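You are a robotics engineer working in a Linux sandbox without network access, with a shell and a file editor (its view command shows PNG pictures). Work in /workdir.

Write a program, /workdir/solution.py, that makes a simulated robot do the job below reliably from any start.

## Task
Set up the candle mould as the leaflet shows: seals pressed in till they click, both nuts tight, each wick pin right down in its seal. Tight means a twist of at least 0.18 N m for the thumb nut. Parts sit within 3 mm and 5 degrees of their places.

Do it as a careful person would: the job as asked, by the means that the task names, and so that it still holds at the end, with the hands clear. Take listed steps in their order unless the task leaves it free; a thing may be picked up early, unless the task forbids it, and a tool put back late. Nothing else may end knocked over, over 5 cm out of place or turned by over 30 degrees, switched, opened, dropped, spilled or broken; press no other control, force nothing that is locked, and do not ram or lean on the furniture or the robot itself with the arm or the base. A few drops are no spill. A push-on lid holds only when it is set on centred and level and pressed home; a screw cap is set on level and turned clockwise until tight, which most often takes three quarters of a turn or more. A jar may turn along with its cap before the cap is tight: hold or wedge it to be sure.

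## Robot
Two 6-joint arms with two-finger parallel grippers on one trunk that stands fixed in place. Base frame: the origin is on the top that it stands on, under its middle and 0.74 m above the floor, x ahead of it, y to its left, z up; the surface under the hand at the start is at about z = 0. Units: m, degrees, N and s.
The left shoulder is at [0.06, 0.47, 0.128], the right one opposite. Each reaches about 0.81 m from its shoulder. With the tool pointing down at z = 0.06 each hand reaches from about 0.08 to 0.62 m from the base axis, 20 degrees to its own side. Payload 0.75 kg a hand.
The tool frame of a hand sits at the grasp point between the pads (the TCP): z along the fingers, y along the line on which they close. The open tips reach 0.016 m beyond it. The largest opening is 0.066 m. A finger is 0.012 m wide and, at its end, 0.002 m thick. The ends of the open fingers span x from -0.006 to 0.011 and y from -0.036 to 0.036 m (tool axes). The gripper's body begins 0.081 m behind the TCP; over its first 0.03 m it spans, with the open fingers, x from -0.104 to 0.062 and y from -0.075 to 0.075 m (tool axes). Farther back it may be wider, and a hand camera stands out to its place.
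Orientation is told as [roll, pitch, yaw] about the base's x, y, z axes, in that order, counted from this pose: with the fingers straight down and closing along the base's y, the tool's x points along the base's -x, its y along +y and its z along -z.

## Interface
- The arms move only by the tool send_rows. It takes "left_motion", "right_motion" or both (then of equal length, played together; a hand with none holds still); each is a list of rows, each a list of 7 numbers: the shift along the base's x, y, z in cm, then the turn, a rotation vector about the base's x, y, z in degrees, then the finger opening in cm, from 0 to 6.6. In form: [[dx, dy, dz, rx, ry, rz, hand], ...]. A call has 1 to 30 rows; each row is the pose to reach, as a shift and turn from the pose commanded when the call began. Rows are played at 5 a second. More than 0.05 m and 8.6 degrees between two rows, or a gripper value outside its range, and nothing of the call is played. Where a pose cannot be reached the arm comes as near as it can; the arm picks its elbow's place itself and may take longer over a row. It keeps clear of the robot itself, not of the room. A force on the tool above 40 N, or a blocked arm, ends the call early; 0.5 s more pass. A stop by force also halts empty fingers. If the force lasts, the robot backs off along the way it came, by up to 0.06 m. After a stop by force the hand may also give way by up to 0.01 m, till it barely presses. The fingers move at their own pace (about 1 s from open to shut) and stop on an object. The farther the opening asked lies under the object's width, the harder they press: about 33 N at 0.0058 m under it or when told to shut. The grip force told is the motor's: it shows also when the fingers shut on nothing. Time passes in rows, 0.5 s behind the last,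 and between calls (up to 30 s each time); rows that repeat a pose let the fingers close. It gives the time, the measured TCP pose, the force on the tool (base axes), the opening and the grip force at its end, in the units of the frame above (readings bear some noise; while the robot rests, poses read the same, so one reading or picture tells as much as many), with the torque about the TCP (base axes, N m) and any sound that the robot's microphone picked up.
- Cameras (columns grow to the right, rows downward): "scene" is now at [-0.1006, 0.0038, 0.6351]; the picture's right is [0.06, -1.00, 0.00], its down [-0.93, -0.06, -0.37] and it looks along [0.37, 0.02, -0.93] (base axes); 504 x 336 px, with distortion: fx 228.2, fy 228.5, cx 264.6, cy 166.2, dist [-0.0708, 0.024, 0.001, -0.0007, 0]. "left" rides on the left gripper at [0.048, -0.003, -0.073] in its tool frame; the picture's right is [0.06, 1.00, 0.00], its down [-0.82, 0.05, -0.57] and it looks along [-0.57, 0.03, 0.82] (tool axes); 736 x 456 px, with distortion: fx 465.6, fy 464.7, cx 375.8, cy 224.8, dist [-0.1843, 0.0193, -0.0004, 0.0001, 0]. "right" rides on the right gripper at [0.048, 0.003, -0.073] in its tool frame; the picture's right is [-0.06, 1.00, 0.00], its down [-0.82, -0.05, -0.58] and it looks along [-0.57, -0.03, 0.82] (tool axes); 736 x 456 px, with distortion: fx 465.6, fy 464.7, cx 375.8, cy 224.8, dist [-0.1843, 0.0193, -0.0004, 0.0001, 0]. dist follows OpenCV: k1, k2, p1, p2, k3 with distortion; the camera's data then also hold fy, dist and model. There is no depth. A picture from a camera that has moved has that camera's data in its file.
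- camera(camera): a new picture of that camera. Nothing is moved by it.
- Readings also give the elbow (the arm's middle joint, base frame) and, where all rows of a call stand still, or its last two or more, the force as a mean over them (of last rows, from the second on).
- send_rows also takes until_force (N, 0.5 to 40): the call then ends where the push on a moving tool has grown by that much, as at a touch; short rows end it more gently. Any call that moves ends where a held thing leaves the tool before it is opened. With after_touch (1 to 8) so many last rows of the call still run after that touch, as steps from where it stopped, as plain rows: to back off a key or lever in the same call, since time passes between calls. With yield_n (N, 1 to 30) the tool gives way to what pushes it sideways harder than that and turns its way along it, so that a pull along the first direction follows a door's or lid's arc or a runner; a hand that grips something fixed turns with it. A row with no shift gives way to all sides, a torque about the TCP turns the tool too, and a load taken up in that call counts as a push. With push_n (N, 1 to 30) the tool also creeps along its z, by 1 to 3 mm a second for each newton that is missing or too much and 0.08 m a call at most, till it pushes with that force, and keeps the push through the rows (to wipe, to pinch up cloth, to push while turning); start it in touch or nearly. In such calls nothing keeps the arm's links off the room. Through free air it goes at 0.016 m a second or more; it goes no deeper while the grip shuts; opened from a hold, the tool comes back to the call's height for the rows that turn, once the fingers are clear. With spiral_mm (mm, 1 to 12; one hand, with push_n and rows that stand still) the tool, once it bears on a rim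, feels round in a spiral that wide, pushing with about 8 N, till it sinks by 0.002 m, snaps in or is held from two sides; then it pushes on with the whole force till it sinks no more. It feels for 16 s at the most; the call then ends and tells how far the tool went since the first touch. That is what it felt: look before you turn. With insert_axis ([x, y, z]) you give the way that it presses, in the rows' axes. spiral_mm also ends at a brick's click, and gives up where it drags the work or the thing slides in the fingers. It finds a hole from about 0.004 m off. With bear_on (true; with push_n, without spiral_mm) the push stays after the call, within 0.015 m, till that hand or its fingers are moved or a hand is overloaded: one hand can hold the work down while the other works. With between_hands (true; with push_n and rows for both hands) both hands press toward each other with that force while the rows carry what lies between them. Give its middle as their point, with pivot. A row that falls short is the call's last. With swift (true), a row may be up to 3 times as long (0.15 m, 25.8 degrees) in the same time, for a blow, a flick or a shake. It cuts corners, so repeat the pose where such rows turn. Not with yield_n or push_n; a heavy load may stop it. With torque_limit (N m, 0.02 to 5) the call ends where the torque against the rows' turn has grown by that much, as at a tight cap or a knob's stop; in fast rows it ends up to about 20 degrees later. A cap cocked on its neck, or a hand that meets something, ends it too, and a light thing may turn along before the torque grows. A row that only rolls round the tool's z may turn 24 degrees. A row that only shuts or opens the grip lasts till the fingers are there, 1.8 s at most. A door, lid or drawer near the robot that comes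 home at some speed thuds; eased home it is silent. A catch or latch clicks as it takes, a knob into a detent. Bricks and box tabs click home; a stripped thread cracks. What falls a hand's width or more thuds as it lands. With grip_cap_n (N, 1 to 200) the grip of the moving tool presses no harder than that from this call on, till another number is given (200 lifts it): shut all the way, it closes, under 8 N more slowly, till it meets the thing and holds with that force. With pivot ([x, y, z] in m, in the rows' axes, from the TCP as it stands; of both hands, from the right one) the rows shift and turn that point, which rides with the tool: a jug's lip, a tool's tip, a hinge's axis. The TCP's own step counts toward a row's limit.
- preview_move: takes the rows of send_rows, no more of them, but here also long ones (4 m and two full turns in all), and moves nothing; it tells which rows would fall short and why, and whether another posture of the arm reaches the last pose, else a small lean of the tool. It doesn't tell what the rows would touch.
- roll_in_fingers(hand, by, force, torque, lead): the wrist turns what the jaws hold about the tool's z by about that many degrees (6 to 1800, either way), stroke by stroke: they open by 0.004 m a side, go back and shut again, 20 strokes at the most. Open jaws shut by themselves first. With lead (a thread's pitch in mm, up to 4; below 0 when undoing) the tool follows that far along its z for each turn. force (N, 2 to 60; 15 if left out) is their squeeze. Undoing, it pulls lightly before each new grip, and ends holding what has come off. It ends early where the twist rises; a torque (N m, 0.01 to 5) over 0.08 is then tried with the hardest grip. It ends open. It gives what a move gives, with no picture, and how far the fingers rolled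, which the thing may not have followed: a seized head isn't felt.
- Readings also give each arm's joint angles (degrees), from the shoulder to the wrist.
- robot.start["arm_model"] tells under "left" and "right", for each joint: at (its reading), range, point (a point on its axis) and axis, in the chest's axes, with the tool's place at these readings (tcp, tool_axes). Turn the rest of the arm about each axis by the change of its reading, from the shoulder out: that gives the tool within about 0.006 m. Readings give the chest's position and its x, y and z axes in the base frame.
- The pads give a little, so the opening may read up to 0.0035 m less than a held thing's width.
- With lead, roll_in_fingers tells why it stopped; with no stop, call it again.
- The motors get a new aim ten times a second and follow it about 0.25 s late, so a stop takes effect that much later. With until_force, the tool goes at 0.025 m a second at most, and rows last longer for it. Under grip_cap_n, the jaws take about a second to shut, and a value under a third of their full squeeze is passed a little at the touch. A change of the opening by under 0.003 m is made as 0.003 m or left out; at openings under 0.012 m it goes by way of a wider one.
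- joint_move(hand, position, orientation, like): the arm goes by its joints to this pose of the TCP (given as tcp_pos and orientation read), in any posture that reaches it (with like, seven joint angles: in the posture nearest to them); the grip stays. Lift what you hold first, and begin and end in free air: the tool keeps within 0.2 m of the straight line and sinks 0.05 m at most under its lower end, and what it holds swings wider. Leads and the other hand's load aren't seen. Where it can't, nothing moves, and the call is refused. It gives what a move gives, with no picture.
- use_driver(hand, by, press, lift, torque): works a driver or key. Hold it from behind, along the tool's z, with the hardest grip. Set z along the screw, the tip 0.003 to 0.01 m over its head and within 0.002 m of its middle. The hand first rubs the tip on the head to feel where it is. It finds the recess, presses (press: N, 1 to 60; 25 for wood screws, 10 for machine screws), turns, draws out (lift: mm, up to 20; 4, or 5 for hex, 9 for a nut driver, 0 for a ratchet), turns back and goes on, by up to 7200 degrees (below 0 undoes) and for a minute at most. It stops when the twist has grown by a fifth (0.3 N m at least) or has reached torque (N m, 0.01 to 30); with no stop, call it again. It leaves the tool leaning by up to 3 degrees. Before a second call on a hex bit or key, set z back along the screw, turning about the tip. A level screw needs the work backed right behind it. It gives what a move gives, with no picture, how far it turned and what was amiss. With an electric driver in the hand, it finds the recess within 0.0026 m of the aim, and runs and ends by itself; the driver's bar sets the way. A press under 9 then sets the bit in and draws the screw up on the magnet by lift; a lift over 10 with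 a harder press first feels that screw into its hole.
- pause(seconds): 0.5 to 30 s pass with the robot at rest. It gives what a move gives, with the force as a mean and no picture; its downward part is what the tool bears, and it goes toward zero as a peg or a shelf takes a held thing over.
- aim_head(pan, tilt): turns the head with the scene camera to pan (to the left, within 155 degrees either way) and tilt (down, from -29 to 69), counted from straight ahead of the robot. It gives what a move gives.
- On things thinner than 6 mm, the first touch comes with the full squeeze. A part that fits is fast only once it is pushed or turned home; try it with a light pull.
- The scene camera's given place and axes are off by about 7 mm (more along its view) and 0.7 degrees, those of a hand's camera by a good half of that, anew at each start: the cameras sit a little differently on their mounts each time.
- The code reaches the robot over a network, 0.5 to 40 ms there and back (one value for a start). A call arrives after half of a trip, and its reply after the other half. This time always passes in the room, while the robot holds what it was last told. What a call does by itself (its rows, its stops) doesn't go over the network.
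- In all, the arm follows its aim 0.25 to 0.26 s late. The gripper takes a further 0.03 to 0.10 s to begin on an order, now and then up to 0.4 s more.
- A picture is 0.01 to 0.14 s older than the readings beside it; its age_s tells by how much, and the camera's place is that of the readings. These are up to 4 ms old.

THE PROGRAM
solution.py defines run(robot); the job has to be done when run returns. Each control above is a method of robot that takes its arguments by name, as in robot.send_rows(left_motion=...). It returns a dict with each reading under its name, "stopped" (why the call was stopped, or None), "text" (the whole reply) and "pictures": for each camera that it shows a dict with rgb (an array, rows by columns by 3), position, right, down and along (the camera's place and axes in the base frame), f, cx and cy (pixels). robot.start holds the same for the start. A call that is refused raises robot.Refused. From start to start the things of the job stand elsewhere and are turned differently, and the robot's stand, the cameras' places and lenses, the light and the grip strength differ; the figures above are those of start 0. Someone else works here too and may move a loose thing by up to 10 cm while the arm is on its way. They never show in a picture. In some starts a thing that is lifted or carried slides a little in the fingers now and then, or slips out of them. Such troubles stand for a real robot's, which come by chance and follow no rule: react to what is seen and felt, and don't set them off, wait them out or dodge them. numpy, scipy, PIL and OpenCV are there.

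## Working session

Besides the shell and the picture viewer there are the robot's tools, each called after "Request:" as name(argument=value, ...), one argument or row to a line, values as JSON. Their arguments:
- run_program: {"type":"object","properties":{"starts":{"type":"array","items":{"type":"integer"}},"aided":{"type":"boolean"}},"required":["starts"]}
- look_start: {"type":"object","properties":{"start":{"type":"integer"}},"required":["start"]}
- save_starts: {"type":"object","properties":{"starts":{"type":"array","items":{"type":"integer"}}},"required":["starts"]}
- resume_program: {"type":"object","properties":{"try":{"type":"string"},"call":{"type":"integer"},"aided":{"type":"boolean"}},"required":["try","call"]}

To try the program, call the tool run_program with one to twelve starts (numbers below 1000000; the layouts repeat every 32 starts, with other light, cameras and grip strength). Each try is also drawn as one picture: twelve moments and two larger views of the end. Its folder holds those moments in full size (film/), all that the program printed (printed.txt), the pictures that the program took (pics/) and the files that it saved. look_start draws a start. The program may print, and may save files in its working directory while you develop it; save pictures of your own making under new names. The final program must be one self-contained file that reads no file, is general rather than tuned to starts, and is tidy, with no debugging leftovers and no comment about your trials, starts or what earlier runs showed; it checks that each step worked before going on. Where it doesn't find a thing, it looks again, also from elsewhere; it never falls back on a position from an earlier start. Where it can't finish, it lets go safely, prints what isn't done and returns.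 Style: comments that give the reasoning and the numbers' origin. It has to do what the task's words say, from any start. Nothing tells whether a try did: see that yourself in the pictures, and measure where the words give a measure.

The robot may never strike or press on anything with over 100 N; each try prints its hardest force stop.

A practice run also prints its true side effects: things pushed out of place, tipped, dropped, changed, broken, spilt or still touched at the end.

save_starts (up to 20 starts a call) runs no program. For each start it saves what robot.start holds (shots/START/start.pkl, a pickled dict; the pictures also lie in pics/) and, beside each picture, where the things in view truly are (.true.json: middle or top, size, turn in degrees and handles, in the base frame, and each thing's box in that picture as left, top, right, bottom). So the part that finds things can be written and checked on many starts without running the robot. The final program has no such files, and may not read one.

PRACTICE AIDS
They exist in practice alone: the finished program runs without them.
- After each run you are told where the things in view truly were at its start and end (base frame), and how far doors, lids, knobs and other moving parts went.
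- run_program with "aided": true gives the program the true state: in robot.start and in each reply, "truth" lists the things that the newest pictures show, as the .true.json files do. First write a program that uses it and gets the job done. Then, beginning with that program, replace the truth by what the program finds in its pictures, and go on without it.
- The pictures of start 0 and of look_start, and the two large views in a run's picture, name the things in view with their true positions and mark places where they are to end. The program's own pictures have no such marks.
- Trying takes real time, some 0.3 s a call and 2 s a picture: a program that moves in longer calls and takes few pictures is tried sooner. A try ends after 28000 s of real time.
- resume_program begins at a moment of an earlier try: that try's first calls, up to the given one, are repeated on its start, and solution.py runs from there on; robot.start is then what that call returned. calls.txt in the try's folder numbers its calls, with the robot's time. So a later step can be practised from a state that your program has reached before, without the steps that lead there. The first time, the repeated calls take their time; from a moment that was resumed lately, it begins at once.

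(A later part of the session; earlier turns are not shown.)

View /workdir/runs/040_start123/film.png

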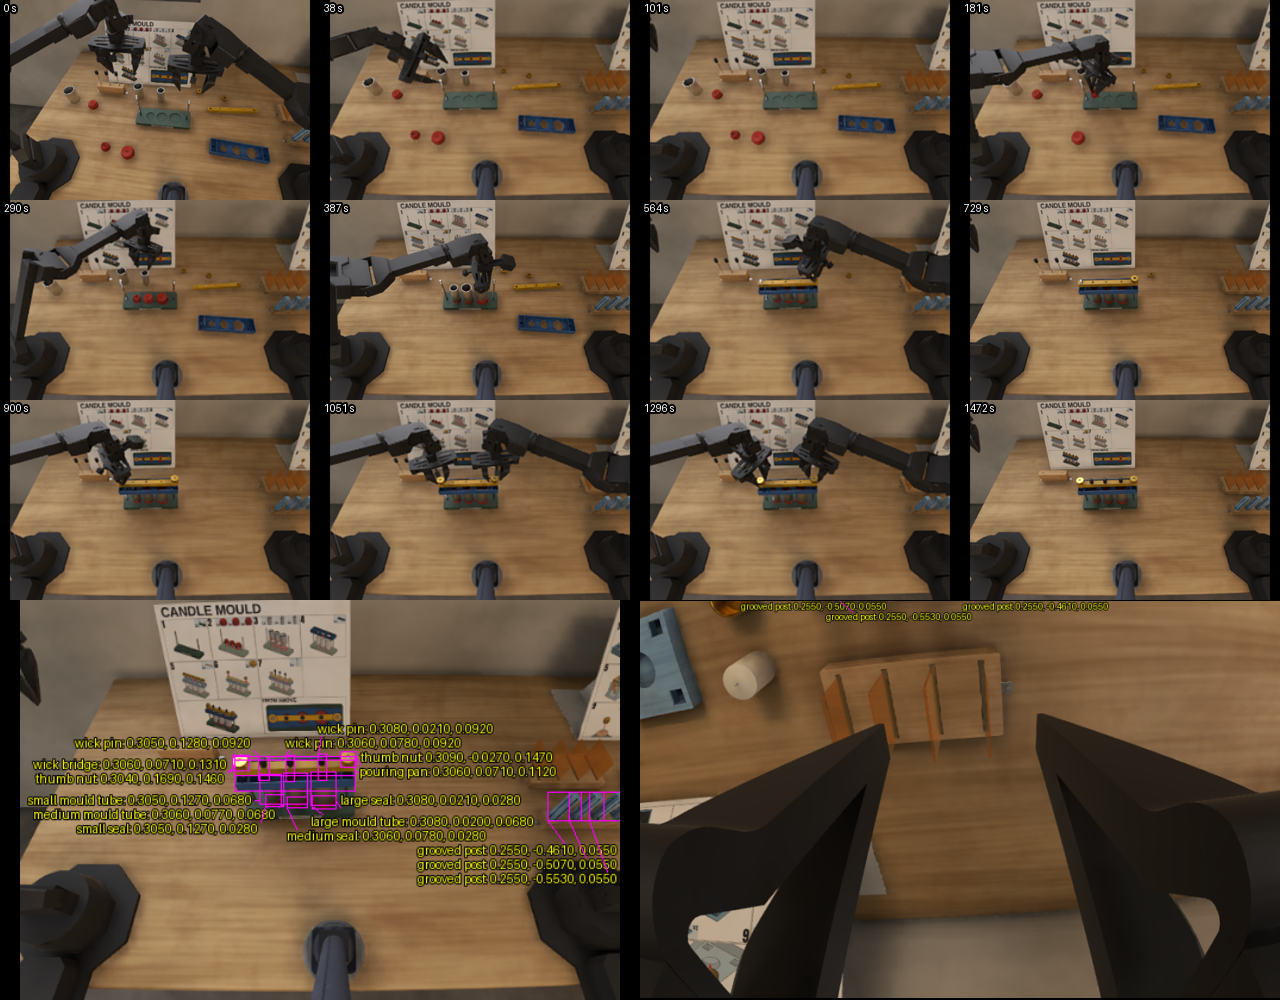

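```bash
cd /workdir; ls; wc -l src/*.py; cat src/m9_job.py
```

```text
build.py
dev
mont.py
pics
runs
sheet.py
shots
solution.py
src
src_old1
src_old2
src_old3
src_old4
src_old5
src_old6
src_old7
src_old8
src_old9
start0
v
   194 src/m1_math.py
   296 src/m2_shapes.py
   245 src/m3_arm.py
   103 src/m4_plan.py
   325 src/m5_see.py
   110 src/m6_eyes.py
   144 src/m7_search.py
   316 src/m8_bench.py
   664 src/m9_job.py
  2397 total
# ---------------------------------------------------------------------------
# The job
# ---------------------------------------------------------------------------

# For each kind: the height of its underside where it can first touch the mould, the height at
# which it is let go, and the push in N that seats it. A nut comes to rest where the thread
# begins. A pin is let go 14 mm high, where the fingers still clear the bridge, and then pushed down.
WAY_IN = {"seal": (BASE_TOP, SEAT_Z["seal"], 6), "tube": (43 * MM, SEAT_Z["tube"], 8),
          "pan": (POST_TOP, SEAT_Z["pan"], 6), "bridge": (POST_TOP, SEAT_Z["bridge"], 6),
          "nut": (POST_TOP, 146.5 * MM, 2), "pin": (139 * MM, 40 * MM, 0)}
LIFT = 45 * MM
HOVER = 15 * MM
# A part is set down on the table by aiming this high and pressing; the soft joints give the rest.
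LANDING = 2 * MM
# How far to the side a leaning gripper reaches from its fingertips.
ELBOW_ROOM = 0.16
# Six turns of 1.25 mm bring a nut down on the bridge. One nut alone would lever the stack up and
# prise the seals out, so the two are tightened by turns, through these twists in N m. They are
# readings, which include 0.05 of the wrist's friction; the third thus gives the 0.18 asked for,
# and the last a margin, if the pads don't slip first (at 0.33 to 0.45, by the grip's strength).
NUT_PITCH = 1.25 * MM
NUT_TWISTS = (0.12, 0.18, 0.24, 0.3)
WIDEST_ROLL = 160 * DEG
# Where to aim, in mm, when a part has failed to go in. x is the way that the hand's camera
# looks, along which it judges least well.
SECOND_AIMS = [(0, 0), (0, 0), (1.2, 0), (-1.2, 0), (0, 0), (0, 1.2), (0, -1.2), (2.5, 0), (-2.5, 0)]


def nut_height(nut):
    return WAY_IN["nut"][1] - NUT_PITCH * nut.turned / (2 * np.pi)


class NutHold:
    """A hand at a nut on its post. `axis` is where the post stands as this arm reckons, `rolls` the
    range of the last joint that keeps clear of the other hand."""

    def __init__(self, arm, nut, axis, rolls):
        self.arm, self.nut, self.axis, self.rolls, self.twist = arm, nut, axis, rolls, 0.0

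    def loosen_grip(self):
        """The twist is taken off the wrist before the fingers open."""
        if self.arm.opening == 0:
            self.arm.roll(-self.arm.lag()[5])
            self.arm.set_fingers(38 * MM)

    def grip_anew(self):
        """The fingertips stay 3.5 mm above the nut's underside, and so above the bridge."""
        arm, height = self.arm, self.nut.pose[2, 3]
        q = joints_for(arm.shoulder, pose(FINGERS_DOWN, (*self.axis, height + 19.5 * MM)))
        self.loosen_grip()
        # Swinging back, the open fingers only have to miss the nut and the bridge.
        arm.settle(arm.tool(np.r_[q[:5], arm.q()[5]]), (0, 0, 10 * MM), 0.8 * MM + 0.3 * (height - SEAT_Z["nut"]))
        arm.roll(self.rolls[0] - arm.q()[5])
        arm.settle(arm.tool(np.r_[q[:5], arm.q()[5]]), (0, 0, 10 * MM), 0.6 * MM)
        arm.set_fingers(0)
        if abs(arm.read("opening") - 26.5 * MM) > 3 * MM:
            raise Trouble("the fingers did not close on the nut")

    def turn(self, angle, **options):
        """Turns by the angle, or as far as the wrist goes. Returns False if it was stopped."""
        arm, nut = self.arm, self.nut
        if arm.opening > 0 or arm.q()[5] > self.rolls[1] - 12 * DEG:
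            self.grip_anew()
        begun = arm.q()[5]
        free = arm.roll(min(angle, self.rolls[1] - begun), **options)
        nut.turned += arm.q()[5] - begun
        nut.pose[2, 3] = max(nut_height(nut), SEAT_Z["nut"])
        NOTE("stroke", arm.hand, nut_height(nut), nut.turned, arm.read("torque"), arm.read("opening"))  # DEV
        if nut_height(nut) < SEAT_Z["nut"] - 2 * MM:
            raise Trouble("a nut does not get tight")
        return free

    def run_down(self, above):
        """One long stroke toward a height above the bridge. Returns False if the nut is there
        already or meets resistance."""
        way = (nut_height(self.nut) - SEAT_Z["nut"] - above) / NUT_PITCH * 2 * np.pi
        return way > 10 * DEG and self.turn(way, torque_limit=0.2)

    def tighten(self, step):
        if not self.run_down(0.3 * MM):
            self.turn(step)
            # A reading's noise is 0.03 N m, so it is smoothed.
            self.twist += (-self.arm.tool(self.arm.q_read())[:3, 2] @ self.arm.read("torque") - self.twist) / 2


class Plan:
    """pick is None for a part already in hand. If not final, place is a spot on the table at
    which the part changes hands or grips."""

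    def __init__(self, cost, pick, place, final):
        self.cost, self.pick, self.place, self.final = cost, pick, place, final


class Job(Bench):

    def __init__(self, robot):
        super().__init__(robot)
        # An extra cost for each (part, arm, lean) that has led to trouble.
        self.shunned = collections.Counter()
        self.verdicts = {}

    # ----- planning

    def allowed(self, station):
        """The controller keeps the arm off the robot by rules of its own, so it is asked."""
        if station.key not in self.verdicts:
            self.make_way_for(station.arm)
            self.verdicts[station.key] = station.arm.allows(station.arm.reach(station.tool))
        return self.verdicts[station.key]

    def free_spots(self, part, tilt, room, goal):
        """Poses at which the part could be set down with this tilt, those on its way to the goal first.
        A fallen part is left room for the leaning hand."""
        places, stance = TABLE[::14, ::14][self.area[::14, ::14]], part.resting(tilt)
        for other in self.standing(part):
            if tilt_of(other.pose) > 45 * DEG:
                places = places[np.linalg.norm(places - apply(other.pose, other.mark), axis=1) > ELBOW_ROOM]
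        detour = [norm(p - part.pose[:3, 3]) + 1.5 * norm(p - goal[:3, 3]) for p in places]
        for place in places[np.argsort(detour)]:
            for yaw in [0] if part.round and not tilt else range(0, 360, 30):
                if place[0] > 0.08 and room.has_space(apply(stance, part.corners), upright(*place[:2], yaw * DEG)):
                    yield upright(*place[:2], yaw * DEG) @ stance

    def plan(self, part, x, aside=False):
        """The easiest way to get the part to its seat, x along the base."""
        entry, release, _ = WAY_IN[part.kind]
        goal, room = self.base.pose @ upright(x, 0, 0, release), self.room(part)

        def usable(hands, at, rise, taking):
            found = {(arm, grip): best_station(arm, grip, part, at, room, grip.wide if taking else grip.loose, rise)
                     for arm, grip in hands}
            for (arm, grip), station in found.items():
                if station:
                    station.cost += self.shunned[part, arm, grip.lean]
            return {hand: station for hand, station in found.items() if station and self.verdicts.get(station.key, True)}

        def pairs(picks, places, final):
            return sorted((Plan(hand[1].cost + place.cost + (picks[hand].cost if picks[hand] else 0), picks[hand], place, final)
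                           for hand, place in places.items() if hand in picks), key=lambda plan: plan.cost)

        def holds(hands):
            held = {(arm, arm.grip): None for arm in self.arms if arm.load is part}
            return held or usable(hands, part.pose, LIFT, True)

        def onward(spot):
            """The costs of the ways from a spot to the seat."""
            if part.kind == "pin" or not lying(spot):
                return [plan.cost for plan in pairs(usable(seats, spot, LIFT, True), seats, True)]
            righting = [grip for grip in turning_grips(part) if abs(grip.lean) <= 60]
            return [10 + pick.cost for pick in usable(itertools.product(self.arms, righting), spot, LIFT, True).values()]

        def relays(picks, tilt):
            picks, found = {hand: pick for hand, pick in picks.items() if abs(abs(hand[1].lean) - tilt) <= 60}, []
            for spot in self.free_spots(part, tilt, room, goal) if picks else []:
                rest = onward(spot)
                for plan in pairs(picks, usable(picks, raised(spot, LANDING), LIFT, False), False)[:3] if rest else []:
                    plan.cost += min(rest) + 5
                    found.append(plan)
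                if len(found) > 20:
                    break
            return found

        rise = entry - release + HOVER
        seats = usable(itertools.product(self.arms, grips_of(part)), goal, rise, False)
        picks = holds(seats)
        plans = [] if aside else pairs(picks, usable(picks, goal, rise, False) if part.held else seats, True)
        # A cost over 10 means gaps of a few millimetres; a change of grip is safer than that.
        if not (plans and (plans[0].cost < 10 or part.kind == "pin")):
            seats = dict(sorted(seats.items(), key=lambda item: item[1].cost + item[0][1].cost)[:8])
            fallen = tilt_of(part.pose) > 45 * DEG and part.kind in FALLEN
            grips = turning_grips(part) if fallen and part.kind != "pin" else grips_of(part, relay=True)
            picks = holds(itertools.product(self.arms, grips))
            more = [] if part.kind == "pin" else relays(picks, 0)
            if fallen and min([plan.cost for plan in more], default=np.inf) > 20:
                more += relays(picks, FALLEN[part.kind][0][0])
            plans = sorted(plans + more, key=lambda plan: plan.cost)
        for plan in plans[:20]:
            if (plan.pick is None or self.allowed(plan.pick)) and self.allowed(plan.place):
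                return plan
        raise NoGrip(f"no grip gets the {part.name} to its seat")

    # ----- taking up

    def lookout(self, pick):
        """Above the part and, if the fingers lean forward, back far enough for the camera to see it."""
        arm, room = pick.arm, self.room()
        pinch, backward = apply(pick.tool, PINCH), np.cross(pick.tool[:3, 1], -UP)
        options = []
        for up, back in itertools.product((LIFT, 0.065, 0.09), (0, 0.02, 0.04, 0.06)):
            tool = shifted(pick.tool, up * UP + back * backward)
            q, ray = arm.reach(tool), apply(inverse(tool @ arm.mount), pinch)
            if q is not None:
                # The picture's upper edge is at a slope of 0.5.
                unseen = max(-ray[1] / ray[2] - 0.25, 0)
                tight = max(10 * MM - room.clearance(arm, q, Body(pick.grip.wide)), 0)
                options.append((up + back + unseen + 20 * tight, q))
        return min(options, key=lambda option: option[0])[1]

    def measure(self, part, view, play=2):
        """The pose at which a close view shows a part, or None if it isn't there. Its height is
        taken as known within `play` millimetres."""
        found = []
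        for flip in (0,) if part.round else (0, np.pi):
            seen = copy.copy(part)
            seen.pose = part.pose @ pose(about_z(flip))
            turning = 5 if lying(part.pose) else 0 if part.round else 3
            for spread in (sizes(9, 9, 1.5 * play, 0, 0, turning), np.zeros(6)):
                frame = pose(p=apply(seen.pose, part.height * UP))
                fit = fit_parts(view, [seen], self.standing(part), frame, sizes(5, 5, play, 0, 0, turning), spread)
                seen.pose = fit.motion @ seen.pose
            found.append((fit.support, seen.pose))
            NOTE("measure", part.name, flip, fit.support, fit.count, seen.pose, part.pose)  # DEV
        support, at = max(found, key=lambda item: item[0])
        return at if support > BORNE_OUT else None

    def take(self, part, pick):
        arm, grip = pick.arm, pick.grip
        arm.opening = grip.wide
        self.go(arm, self.lookout(pick))
        seen, before = self.measure(part, self.look(arm)), part.pose
        if seen is None:
            self.find_again(part)
            raise Moved(f"the {part.name} was not where it had been seen")
        # A height that seems wrong is the arm's error, so it counts for this grip alone.
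        part.pose = raised(seen, before[2, 3] - seen[2, 3])
        q = arm.reach(part.pose @ inverse(before) @ pick.tool)
        if q is None or norm(gap(before, seen)[3:]) > 1 or self.room(part).clearance(arm, q, Body(grip.wide)) < MM:
            raise Trouble(f"the {part.name} needs another grip")
        at = seen @ inverse(before) @ pick.part_pose
        tool = at @ grip.pose
        arm.glide(raised(tool, LIFT))
        arm.move(arm.line(raised(tool, 12 * MM), 10 * MM) + arm.line(tool, 4 * MM, raised(tool, 12 * MM)))
        arm.settle(tool, PINCH, 0.7 * MM)
        arm.set_fingers(0)
        # The pads give by up to 3.5 mm, and a seal squashes by an eighth.
        short = grip.width - arm.read("opening")
        NOTE("grip", part.name, short, arm.read("grip_force"), at, arm.tool())  # DEV
        if not -2 * MM < short < 4 * MM + grip.width / 6 * (part.kind == "seal"):
            arm.set_fingers(grip.wide)
            self.withdraw(arm)
            last = part.middle()
            self.find_again(part)
            raise (Moved if norm(part.middle() - last) > 5 * MM else Trouble)(f"the fingers did not close on the {part.name}")
        arm.load, arm.grip, arm.grasp, part.held = part, copy.copy(grip), inverse(at) @ arm.tool(), True
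        # A pin may wedge in its block, and a new grip frees it. So whatever stands in something
        # is drawn out in steps, each a pull of under 20 N.
        for height in (10 * MM, 21 * MM, 32 * MM) if apply(before, part.corners)[:, 2].min() > 2 * MM else ():
            arm.glide(raised(tool, height), 4 * MM)
            if arm.tool()[2, 3] < tool[2, 3] + height - 7.5 * MM:
                self.let_go(arm, part.pose)
                self.withdraw(arm)
                raise Trouble(f"the {part.name} sticks")
        arm.glide(raised(tool, LIFT), 6 * MM)

    # ----- setting down

    def fit_grasp(self, arm, view):
        """How the part sits in the fingers: much as it was taken, unless it has clearly slid along
        the pads or swung about them."""
        part, tool = arm.load, arm.tool()
        if part.kind == "seal":
            part.squash = min(1, (arm.read("opening") + 0.5 * MM) / (2 * part.r - 5.4 * MM))
        swing = 0.7 if part.kind in ("seal", "tube") else 2
        found = []
        for bonus, sigma, spread in ((0.1, sizes(1.5, 1, 1.5, 1, swing, 1), sizes(3, 1.5, 3, 0, 0, 0)),
                                     (0.0, sizes(6, 1, 6, 1, 8, 1), sizes(12, 1.5, 12, 0, 16, 0))):
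            part.pose = tool @ inverse(arm.grasp)
            for _ in range(1 + (not bonus)):
                fit = fit_parts(view, [part], [], tool @ pose(p=PINCH), sigma, spread)
< truncated lines 301-384 >
... def put_in(self, place, misses):
        """Brings the held part into the mould. Returns False if it didn't go in and is back above."""
        arm, part = place.arm, place.arm.load
        entry, release, push = WAY_IN[part.kind]
        view = self.hover(place)
        if part.kind == "nut" and (np.hypot(*apply(inverse(arm.grasp), 8 * MM * UP)[:2]) > 2 * MM or tilt_of(arm.grasp) < 176 * DEG):
            raise Askew("the nut is not on the axis of the hand's roll")
        frame = raised(place.part_pose, entry - release)
        fit = fit_parts(view, self.mould(), self.standing() + [part], frame, sizes(1.5, 1.5, 0.7, 0.05, 0.05, 0.4),
                        sizes(4, 4, 0, 0, 0, 1))
        NOTE("local", part.name, fit.support, fit.count, gap(frame, fit.motion @ frame))  # DEV
        seen = fit.support > BORNE_OUT and fit.count > 30
        if not seen and self.mould_is_gone():
            self.find_mould()
            raise Moved("the mould has been moved")
        at = (fit.motion if seen else np.eye(4)) @ place.part_pose
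        at = at @ pose(p=MM * np.r_[SECOND_AIMS[misses % len(SECOND_AIMS)], 0])
        heard = len(self.link.sounds)
        down = self.lower(arm, at, entry - release, push)
        if part.kind == "seal":
            for harder in (16, 24) if down else ():
                if "snap" not in self.link.sounds[heard:]:
                    arm.press(at @ arm.grasp, -harder * UP)
                    NOTE("stage", part.name, -harder * MM, gap(at @ arm.grasp, arm.tool()), arm.read("force"))  # DEV
            down = "snap" in self.link.sounds[heard:]
        if down and (part.kind != "nut" or self.start_thread(arm)):
            return True
        arm.glide(raised(at @ arm.grasp, place.rise), 6 * MM)
        return False

    # ----- the nuts

    def start_thread(self, arm):
        """Turns a nut that rests on its post by a third of a turn and tries it with a light pull.
        A loose one rises by 6 mm; one that holds stays, or at least shows as a force."""
        angle = min(120 * DEG, 165 * DEG - arm.aim[5])
        begun = arm.aim[5]
        free = arm.roll(angle, torque_limit=0.2)
        tool = arm.tool()
        arm.press(tool, 4 * UP)
        NOTE("pull", gap(tool, arm.tool())[:3], arm.read("force"))  # DEV
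        holds = free and (arm.tool()[2, 3] < tool[2, 3] + 2 * MM or arm.read("force")[2] < -16)
        if arm.aim is None:
            arm.take_charge()
        if holds:
            arm.load.turned = angle
        else:
            arm.roll(begun - arm.aim[5])
        return holds

    def leave_on_post(self, arm, nut, x):
        """Runs a nut down to near the bridge now, while the other hand is away and the wrist has
        its whole range."""
        hold = NutHold(arm, nut, (arm.tool() @ inverse(arm.grasp))[:2, 3], (-WIDEST_ROLL, WIDEST_ROLL))
        self.let_go(arm, self.base.pose @ upright(x, 0, 0, nut_height(nut)))
        nut.placed = True
        try:
            while hold.run_down(0.8 * MM):
                pass
        finally:
            hold.loosen_grip()
            self.withdraw(arm)

    def straddle(self, arm, nut):
        """Brings a hand's fingers round a nut, its bulky side turned from the other post."""
        outward = nut.pose[:2, 3] - self.base.pose[:2, 3]
        q = joints_for(arm.shoulder, pose(leaning(np.arctan2(outward[1], outward[0]), 0), nut.pose[:3, 3] + 45 * MM * UP))
        rolls = np.clip(q[5] + np.array([-100, 100]) * DEG, -WIDEST_ROLL, WIDEST_ROLL)
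        arm.opening = 44 * MM
        self.drive(arm, np.r_[q[:5], np.clip(q[5], *rolls)])
        seen = self.measure(nut, self.look(arm), 0.4)
        if seen is None:
            raise Trouble("a nut is not to be seen on its post")
        arm.glide(pose(arm.tool()[:3, :3], (*seen[:2, 3], nut.pose[2, 3] + 23 * MM)), 5 * MM)
        return NutHold(arm, nut, seen[:2, 3], rolls)

    def tighten_nuts(self):
        """Each hand takes a nut. Both are brought to each twist before either goes on to the next."""
        nuts = sorted((p for p in self.kit if p.kind == "nut"), key=lambda p: -p.pose[1, 3])
        for _ in range(3):
            holds = []
            try:
                self.make_way_for(self.arms[0])
                for arm, nut in zip(self.arms, nuts):
                    holds.append(self.straddle(arm, nut))
                for asked in NUT_TWISTS:
                    # From one twist to the next is about five steps; more at the end is slipping.
                    for _ in range(12 if asked == NUT_TWISTS[-1] else 200):
                        for hold in holds:
                            if hold.twist < asked:
                                hold.tighten((6 if asked == NUT_TWISTS[0] else 2) * DEG)
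                    NOTE("level", asked, [hold.twist for hold in holds])  # DEV
                if min(hold.twist for hold in holds) > NUT_TWISTS[-2]:
                    return
            except Trouble as trouble:
                print(f"nuts: {trouble}")
                NOTE("trouble", str(trouble))  # DEV
            finally:
                for hold in holds:
                    hold.loosen_grip()
                for hold in holds:
                    self.withdraw(hold.arm)
            self.check_mould()
        raise Trouble("the nuts could not be tightened")

    # ----- checking

    def check_mould(self):
        if self.view_mould()[1] is None:
            self.find_mould()

    def excess_height(self, part):
        """How much higher than its pose in the mould the part is seen, or None if it isn't seen
        there from either of two places."""
        view = None
        for _ in range(2):
            view, displaced = self.view_mould(part, view)
            if displaced is None:
                self.find_mould()
                continue
            seen = copy.copy(part)
            seen.pose = displaced @ part.pose
            fit = fit_parts(view, [seen], self.standing(part), pose(p=seen.middle()), sizes(0.8, 0.8, 6, 0.3, 0.3, 0.3),
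                            sizes(1.5, 1.5, 12, 0, 0, 0))
            NOTE("seated", part.name, fit.support, fit.count, fit.x)  # DEV
            if fit.support > BORNE_OUT:
                return fit.x[2]
        return None

    def poke(self, part, excess):
        """Pushes a part that stands high in the mould down with the shut fingertips, 3 mm at a time
        so as not to bear hard on it if it sticks."""
        room = self.room(part)
        options = [best_station(arm, poke, part, part.pose, room, 0, 25 * MM) for arm in self.arms for poke in pokes_of(part)]
        options = sorted(filter(None, options), key=lambda s: s.cost + s.grip.cost + norm(s.arm.tool()[:3, 3] - s.tool[:3, 3]) * 4)
        station = next((s for s in options[:6] if self.allowed(s)), None)
        if station is None:
            raise Trouble(f"no finger gets at the {part.name}")
        arm, above = station.arm, raised(station.tool, excess + 14 * MM)
        arm.opening = 0
        self.go(arm, arm.reach(above) if arm.reach(above) is not None else arm.reach(raised(station.tool, 25 * MM)))
        arm.settle(raised(station.tool, excess + 5 * MM), (0, 0, 16 * MM), 0.7 * MM)
        for height in [*np.arange(excess - 2 * MM, MM, -3 * MM), 0]:
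            arm.press(raised(station.tool, height), -2 * UP, 1.5 * MM)
            NOTE("poke", gap(station.tool, arm.tool()), arm.read("force"))  # DEV
            if arm.tool()[2, 3] > station.tool[2, 3] + height + 2.5 * MM:
                break
        arm.glide(above)

    def check_seat(self, part):
        """A pin mostly drops into the hole in its seal, but may stay on the funnel above it and
        then gets a push. Whatever still does not sit right counts as loose again."""
        excess = self.excess_height(part)
        for _ in range(2):
            if part.kind == "pin" and excess is not None and excess > 1.8 * MM:
                self.poke(part, excess)
                excess = self.excess_height(part)
        # Nothing can sit too low; a little of that is the error of a steep view.
        if excess is not None and -5 * MM < excess < 2.5 * MM:
            return
        part.placed = False
        if excess is None:
            self.find_again(part)
        else:
            part.pose = raised(part.pose, excess)
        raise Trouble(f"the {part.name} does not sit right")

    # ----- the leaflet's steps

    def seat(self, part, x):
        return self.base.pose @ upright(x, 0, 0, SEAT_Z[part.kind])

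    def recover(self, arm, x):
        """Looks for the held part if it has left the fingers; first in its seat, if it was over that."""
        self.link.call("pause", seconds=1.5)
        if arm.read("opening") > arm.grip.width * 0.6:
            return
        part, arm.load = arm.load, None
        part.pose, part.held, part.squash = arm.tool() @ inverse(arm.grasp), False, 1.0
        print(f"The {part.name} has slipped out of the fingers.")
        if norm(gap(part.pose, self.seat(part, x))[:2]) < 8 * MM:
            part.pose, part.placed = self.seat(part, x), True
        else:
            self.find_again(part)

    def leave_in_mould(self, arm, part, x):
        seat = self.seat(part, x)
        # A pin may not have gone all the way down.
        self.let_go(arm, raised(seat, 8 * MM * (part.kind == "pin")))
        part.placed = True
        try:
            self.withdraw(arm)
        finally:
            part.pose = seat

    def make_room_for(self, part):
        """Shifts the nearest loose neighbour of a part that no grip gets at."""
        distances = {p: norm(p.middle() - apply(part.pose, part.mark)) for p in self.kit
                     if p is not part and not p.placed and p.kind != "pin"}
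        for other in sorted(distances, key=distances.get):
            if distances[other] < ELBOW_ROOM:
                try:
                    plan = self.plan(other, SOCKET_X[other.size] if other.r else POST_X * (other.kind == "nut"), True)
                except NoGrip:
                    continue
                self.take(other, plan.pick)
                return self.put_down(plan.place)
        raise Lost(f"the {part.name} can't be got at")

    def install(self, part, x):
        misses, baffled, aside = 0, 0, False
        for _ in range(30):
            plan = None
            try:
                for arm in self.arms:
                    if arm.load:
                        self.recover(arm, x)
                    if arm.load and (arm.load is not part or baffled > 2):
                        baffled = 0
                        self.set_aside(arm)
                for missing in [p for p in self.kit if p.pose is None]:
                    self.find_again(missing)
                if baffled > 2:
                    baffled = 0
                    self.make_room_for(part)
                if not part.placed:
                    plan = self.plan(part, x, aside and part.held)
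                    NOTE("plan", part.name, plan.cost, plan.final, plan.place.arm.hand, plan.place.grip.lean, plan.place.part_pose)  # DEV
                    aside, baffled = False, 0
                    if plan.pick:
                        self.take(part, plan.pick)
                    if not plan.final:
                        self.put_down(plan.place)
                        continue
                    if not self.put_in(plan.place, misses):
                        misses += 1
                        aside = misses % 4 == 0 and part.kind != "pin"
                        if misses % 2 == 0:
                            self.check_mould()
                        continue
                    (self.leave_on_post if part.kind == "nut" else self.leave_in_mould)(plan.place.arm, part, x)
                # A nut that has been screwed on has been tried by pulling on it.
                return part.turned or self.check_seat(part)
            except Lost:
                raise
            except Trouble as trouble:
                print(f"{part.name}: {trouble}")
                NOTE("trouble", str(trouble))  # DEV
                if plan and not isinstance(trouble, (Moved, Askew)):
                    self.shunned[part, plan.place.arm, plan.place.grip.lean] += 3
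                aside = isinstance(trouble, Askew)
                baffled += isinstance(trouble, NoGrip)
        raise Trouble(f"the {part.name} could not be put in")

    def easiest(self, jobs):
        costs = []
        for job in jobs if len(jobs) > 1 else []:
            try:
                costs.append(self.plan(*job).cost)
            except Trouble:
                costs.append(np.inf)
            if costs[-1] < 3:
                break
        return jobs[int(np.argmin(costs or [0]))]

    def step(self, kind):
        """One step of the leaflet. Within it, whatever is easiest goes first, which also makes
        room for the rest."""
        while True:
            loose = [p for p in self.kit if p.kind == kind and not p.placed]
            if not loose:
                return
            filled = [apply(inverse(self.base.pose), p.middle())[0] for p in self.kit if p.kind == kind and p.placed]
            empty = [x for x in {"nut": (-POST_X, POST_X), "pin": SOCKET_X[::-1]}.get(kind, (0,))
                     if all(abs(x - other) > 0.02 for other in filled)]
            # The hand comes from the small end with the pins, so the far ones go in first.
            jobs = [(p, x) for p in loose for x in ([SOCKET_X[p.size]] if p.r else empty[:1 if kind == "pin" else 2])]
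            self.install(*self.easiest(jobs))

    def set_aside(self, arm):
        """Puts what a hand still holds on the table, lying if it can't stand. The fingertips reach
        4 mm beyond a pin's head."""
        part, room = arm.load, self.room()
        tilt = FALLEN[part.kind][0][0] if part.kind == "pin" or abs(arm.grip.lean) > 60 else 0
        for spot in itertools.islice(self.free_spots(part, tilt, room, arm.tool()), 200):
            at = raised(spot, LANDING + 4 * MM * (part.kind == "pin"))
            place = best_station(arm, arm.grip, part, at, room, arm.grip.loose, LIFT)
            if place and self.allowed(place):
                return self.put_down(place)
        raise Trouble(f"there is no place to put the {part.name} down")

    def clear_hands(self):
        for arm in self.arms:
            try:
                if arm.load:
                    self.set_aside(arm)
                self.park(arm)
            except Trouble as trouble:
                print(f"The {arm.hand} hand is not clear: {trouble}.")


def run(robot):
    job = Job(robot)
    steps = ["survey", "seal", "tube", "pan", "bridge", "nut", "tightening", "pin"]
    try:
        while steps:
            {"survey": job.survey, "tightening": job.tighten_nuts}.get(steps[0], lambda: job.step(steps[0]))()
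            steps.pop(0)
        print("The mould is set up.")
    except Trouble as trouble:
        print(f"Stopped: {trouble}. Steps not done: {', '.join(steps)}.")
    job.clear_hands()
```

```bash
cd /workdir; sed -n 296,390p src/m9_job.py; cat dev/an.py
```

```text
            raise Trouble(f"out of the {arm.hand} arm's reach")
        self.go(arm, q)
        view = self.look(arm)
        self.fit_grasp(arm, view)
        return view

    def has_swung(self, arm):
        before = arm.grasp
        self.fit_grasp(arm, self.look(arm))
        return abs(untwist(inverse(before) @ arm.grasp)[4]) > 1.5 * DEG

    def lower(self, arm, at, entry, push):
        """Lowers the held part to the pose `at`. It is lined up 4 mm above `entry`, the height over
        that pose at which it can first touch, and goes on in stages so that it never bears hard
        on something that blocks it. Returns whether it got down."""
        part, tool = arm.load, at @ arm.grasp
        if arm.reach(tool) is None or self.room(part).clearance(arm, arm.reach(tool), Body(arm.grip.width)) < -MM:
            raise Trouble(f"the {part.name} sits too badly in the fingers")
        above = raised(tool, entry + 4 * MM)
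        arm.glide(above, 5 * MM)
        arm.settle(above, inverse(arm.grasp)[:3, 3], 0.4 * MM, 0.04 if part.round else 0.09)
        for stage, height in enumerate(np.arange(entry - (8 if part.round else 6) * MM, 4 * MM, -22 * MM)):
            done = arm.follow(arm.line(raised(tool, height), 3 * MM))
            NOTE("stage", part.name, height, gap(raised(tool, height), arm.tool()), arm.read("force"))  # DEV
            if not done or arm.tool()[2, 3] > tool[2, 3] + height + 4 * MM:
                return False
            # Caught on one post, a long part doesn't stop the arm: it swings in the fingers, and jams lower down.
            if stage == 0 and not part.round and self.has_swung(arm):
                return False
        done = arm.press(tool, -push * UP)
        NOTE("stage", part.name, 0, gap(tool, arm.tool()), arm.read("force"))  # DEV
        return done and arm.tool()[2, 3] < tool[2, 3] + 3.5 * MM

    def withdraw(self, arm):
        """Straight up till the fingers are free to open or shut."""
        path = max((self.room().way_up(arm, arm.q(), Body(opening)) for opening in (0, OPEN)), key=len)[1:]
        if path:
            arm.move(arm.line(arm.tool(path[0]), 4 * MM) + path[1:])

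    def let_go(self, arm, at):
        """The push is taken off first, or the hand would drop as the fingers open."""
        part = arm.load
        arm.follow([arm.q()], hold=0)
        arm.set_fingers(arm.grip.loose)
        arm.load, part.held, part.pose, part.squash = None, False, at, 1.0

    def put_down(self, place):
        self.hover(place)
        self.lower(place.arm, place.part_pose, 4 * MM, 4)
        self.let_go(place.arm, raised(place.part_pose, -apply(place.part_pose, place.arm.load.corners)[:, 2].min()))
        self.withdraw(place.arm)

    def mould_is_gone(self):
        support, weight, at = appraise(self.base, self.base.pose, [self.overview()], self.standing())
        NOTE("gone", support, weight, gap(self.base.pose, at))  # DEV
        return weight > 0.05 and (support < 0.3 or norm(gap(self.base.pose, at)[:2]) > 6 * MM)

    def put_in(self, place, misses):
        """Brings the held part into the mould. Returns False if it didn't go in and is back above."""
        arm, part = place.arm, place.arm.load
        entry, release, push = WAY_IN[part.kind]
        view = self.hover(place)
        if part.kind == "nut" and (np.hypot(*apply(inverse(arm.grasp), 8 * MM * UP)[:2]) > 2 * MM or tilt_of(arm.grasp) < 176 * DEG):
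            raise Askew("the nut is not on the axis of the hand's roll")
        frame = raised(place.part_pose, entry - release)
        fit = fit_parts(view, self.mould(), self.standing() + [part], frame, sizes(1.5, 1.5, 0.7, 0.05, 0.05, 0.4),
                        sizes(4, 4, 0, 0, 0, 1))
        NOTE("local", part.name, fit.support, fit.count, gap(frame, fit.motion @ frame))  # DEV
        seen = fit.support > BORNE_OUT and fit.count > 30
        if not seen and self.mould_is_gone():
            self.find_mould()
            raise Moved("the mould has been moved")
        at = (fit.motion if seen else np.eye(4)) @ place.part_pose
        at = at @ pose(p=MM * np.r_[SECOND_AIMS[misses % len(SECOND_AIMS)], 0])
        heard = len(self.link.sounds)
        down = self.lower(arm, at, entry - release, push)
        if part.kind == "seal":
            for harder in (16, 24) if down else ():
                if "snap" not in self.link.sounds[heard:]:
                    arm.press(at @ arm.grasp, -harder * UP)
                    NOTE("stage", part.name, -harder * MM, gap(at @ arm.grasp, arm.tool()), arm.read("force"))  # DEV
            down = "snap" in self.link.sounds[heard:]
        if down and (part.kind != "nut" or self.start_thread(arm)):
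            return True
        arm.glide(raised(at @ arm.grasp, place.rise), 6 * MM)
        return False

    # ----- the nuts

    def start_thread(self, arm):
        """Turns a nut that rests on its post by a third of a turn and tries it with a light pull.
        A loose one rises by 6 mm; one that holds stays, or at least shows as a force."""
        angle = min(120 * DEG, 165 * DEG - arm.aim[5])
        begun = arm.aim[5]
        free = arm.roll(angle, torque_limit=0.2)
from lib import *
exec(open('/workdir/dev/aid.py').read().split('RISE=')[0])
class Run:
    def __init__(s,name):
        s.dir=glob.glob(f'/workdir/runs/{name}')[0]; s.log,s.notes=pickle.load(open(s.dir+'/log.pkl','rb')); s.files={}
        for cam in('scene','left','right'):
            F=sorted(glob.glob(f'{s.dir}/pics/*_{cam}.png'),key=lambda f:int(f.split('/')[-1].split('_')[0])); I=[i for i,e in enumerate(s.log) if cam in (e[2].get('pictures') or {})]
            s.files.update({(i,cam):f for i,f in zip(I,F)})
    def truth(s,i):
        T=s.log[i][2].get('truth') or []; return T if isinstance(T,list) else T['things']
    def reading(s,i):
        while 'left_tcp_pos' not in s.log[i][2]: i-=1
        return s.log[i][2]
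    def picture(s,i):
        cam,p=next(iter(s.log[i][2]['pictures'].items())); return cam,{**p,'rgb':cv2.imread(s.files[i,cam])[:,:,::-1].copy()}
    def view(s,i):
        cam,p=s.picture(i); n=next(n for n in s.notes if n[0]==i and n[1]=='view'); v=View(p,n[3]); v.tool=n[4]; v.cam=cam; v.i=i
        if cam!='scene': v.opening=s.reading(i)[cam+'_opening']; hide_fingers(v,v.tool,v.opening)
        return v
    def gauge(s):
        c=[n for n in s.notes if n[1]=='calibration']
        if not c: return np.eye(4)
        for i in range(len(s.log)):
            b=[p for p in parts_from_truth(s.truth(i)) if p.kind=='base']
            if b: return c[-1][4]@inverse(b[0].pose)
        return np.eye(4)
def tw(x): return '(%s|%s)'%(' '.join('%.1f'%v for v in x[:3]/MM),' '.join('%.1f'%v for v in x[3:]/DEG))
def timeline(r,lo=0,hi=99999,skip=()):
    G=inverse(r.gauge())
    def versus(i,name,at):
        while i>0 and not r.truth(i): i-=1
        kind,size=next((v for k,v in NAMES.items() if Part(*v).name==name),(None,None))
        if kind is None: return ''
        m=apply(G@at,(0,0,Part(kind,size).height/2)); T=[t for t in r.truth(i) if NAMES.get(t['name'])==(kind,size)]
        if not T: return 'no truth'
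        t=min(T,key=lambda t:norm(m-t['centre'])); return 'err %s tilt %.1f/%s'%(((m-t['centre'])/MM).round(1),tilt_of(at)/DEG,t['tilt'])
    for n in r.notes:
        i,k,a=n[0],n[1],n[2:]
        if not lo<=i<=hi or k in skip or k in('follow','offer','view'): continue
        t='%d %.0fs %s'%(i,r.reading(i)['time'],k)
        if k=='settle': print(t,a[1],tw(a[2]))
        elif k=='calibration': print(t,' '.join('%s%.1f/%.2f'%(h[0],m,s) for h,m,s in a[0]),[(o/DEG).round(1).tolist() for o,_,_ in a[1]])
        elif k=='find': print(t,'missing',a[0],'hints',np.round(a[1],2).tolist())
        elif k=='plan': print('==',t,a[0],'cost %.1f'%a[1],*a[2:5],a[5][:3,3].round(3))
        elif k=='measure': print(t,a[0],'flip %.0f sup %.2f n %d'%a[1:4],'moved',tw(gap(a[5],a[4])),versus(i,a[0],a[4]))
        elif k=='grip': print(t,a[0],'short %.1f F %.0f'%(a[1]/MM,a[2]))
        elif k=='grasp': print(t,'sup %.2f n %d'%a[1:3],tw(a[3]),versus(i,a[0],a[4]))
        elif k=='local': print(t,'sup %.2f n %d'%a[1:3],tw(a[3]))
        elif k=='stage': print(t,'%.0f'%(a[1]/MM),tw(a[2]),a[3],r.log[i][2].get('heard',''))
        elif k=='mould': print(t,tw(a[0]),'sup %.2f n %d'%a[1:3])
        elif k=='seated': print(t,a[0],'sup %.2f n %d'%a[1:3],tw(a[3]))
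        elif k=='gone': print(t,'%.2f w %.2f'%a[:2],tw(a[2]))
        elif k in('first','pull'): print(t,a[0]/MM,a[1])
        elif k=='poke': print(t,tw(a[0]),a[1])
        elif k=='wrench': print(t,'%.0f %.2f'%(a[0]/DEG,a[1]),end='; ')
        elif k=='stroke': print(t,a[0],'z %.2f turn %.0f T%.2f o%.1f'%(a[1]/MM,a[2]/DEG,a[3][2],a[4]/MM))
        else: print(t,*a)
def pics(r,idx,cols=3,scale=.7,out='/workdir/v/a.png'):
    ims=[]
    for i in idx:
        cam,p=r.picture(i); im=cv2.resize((255*(p['rgb'][:,:,::-1]/255.)**.75).astype(np.uint8),(736,456)); cv2.putText(im,'%d %s'%(i,cam),(4,20),0,.7,(0,255,255),2); ims.append(im)
    sheet(ims,cols,out,scale)
if __name__=='__main__':
    r=Run(sys.argv[1]); a=[int(x) for x in sys.argv[2:4]]; timeline(r,*a,skip=sys.argv[4].split(',') if len(sys.argv)>4 else ())
```

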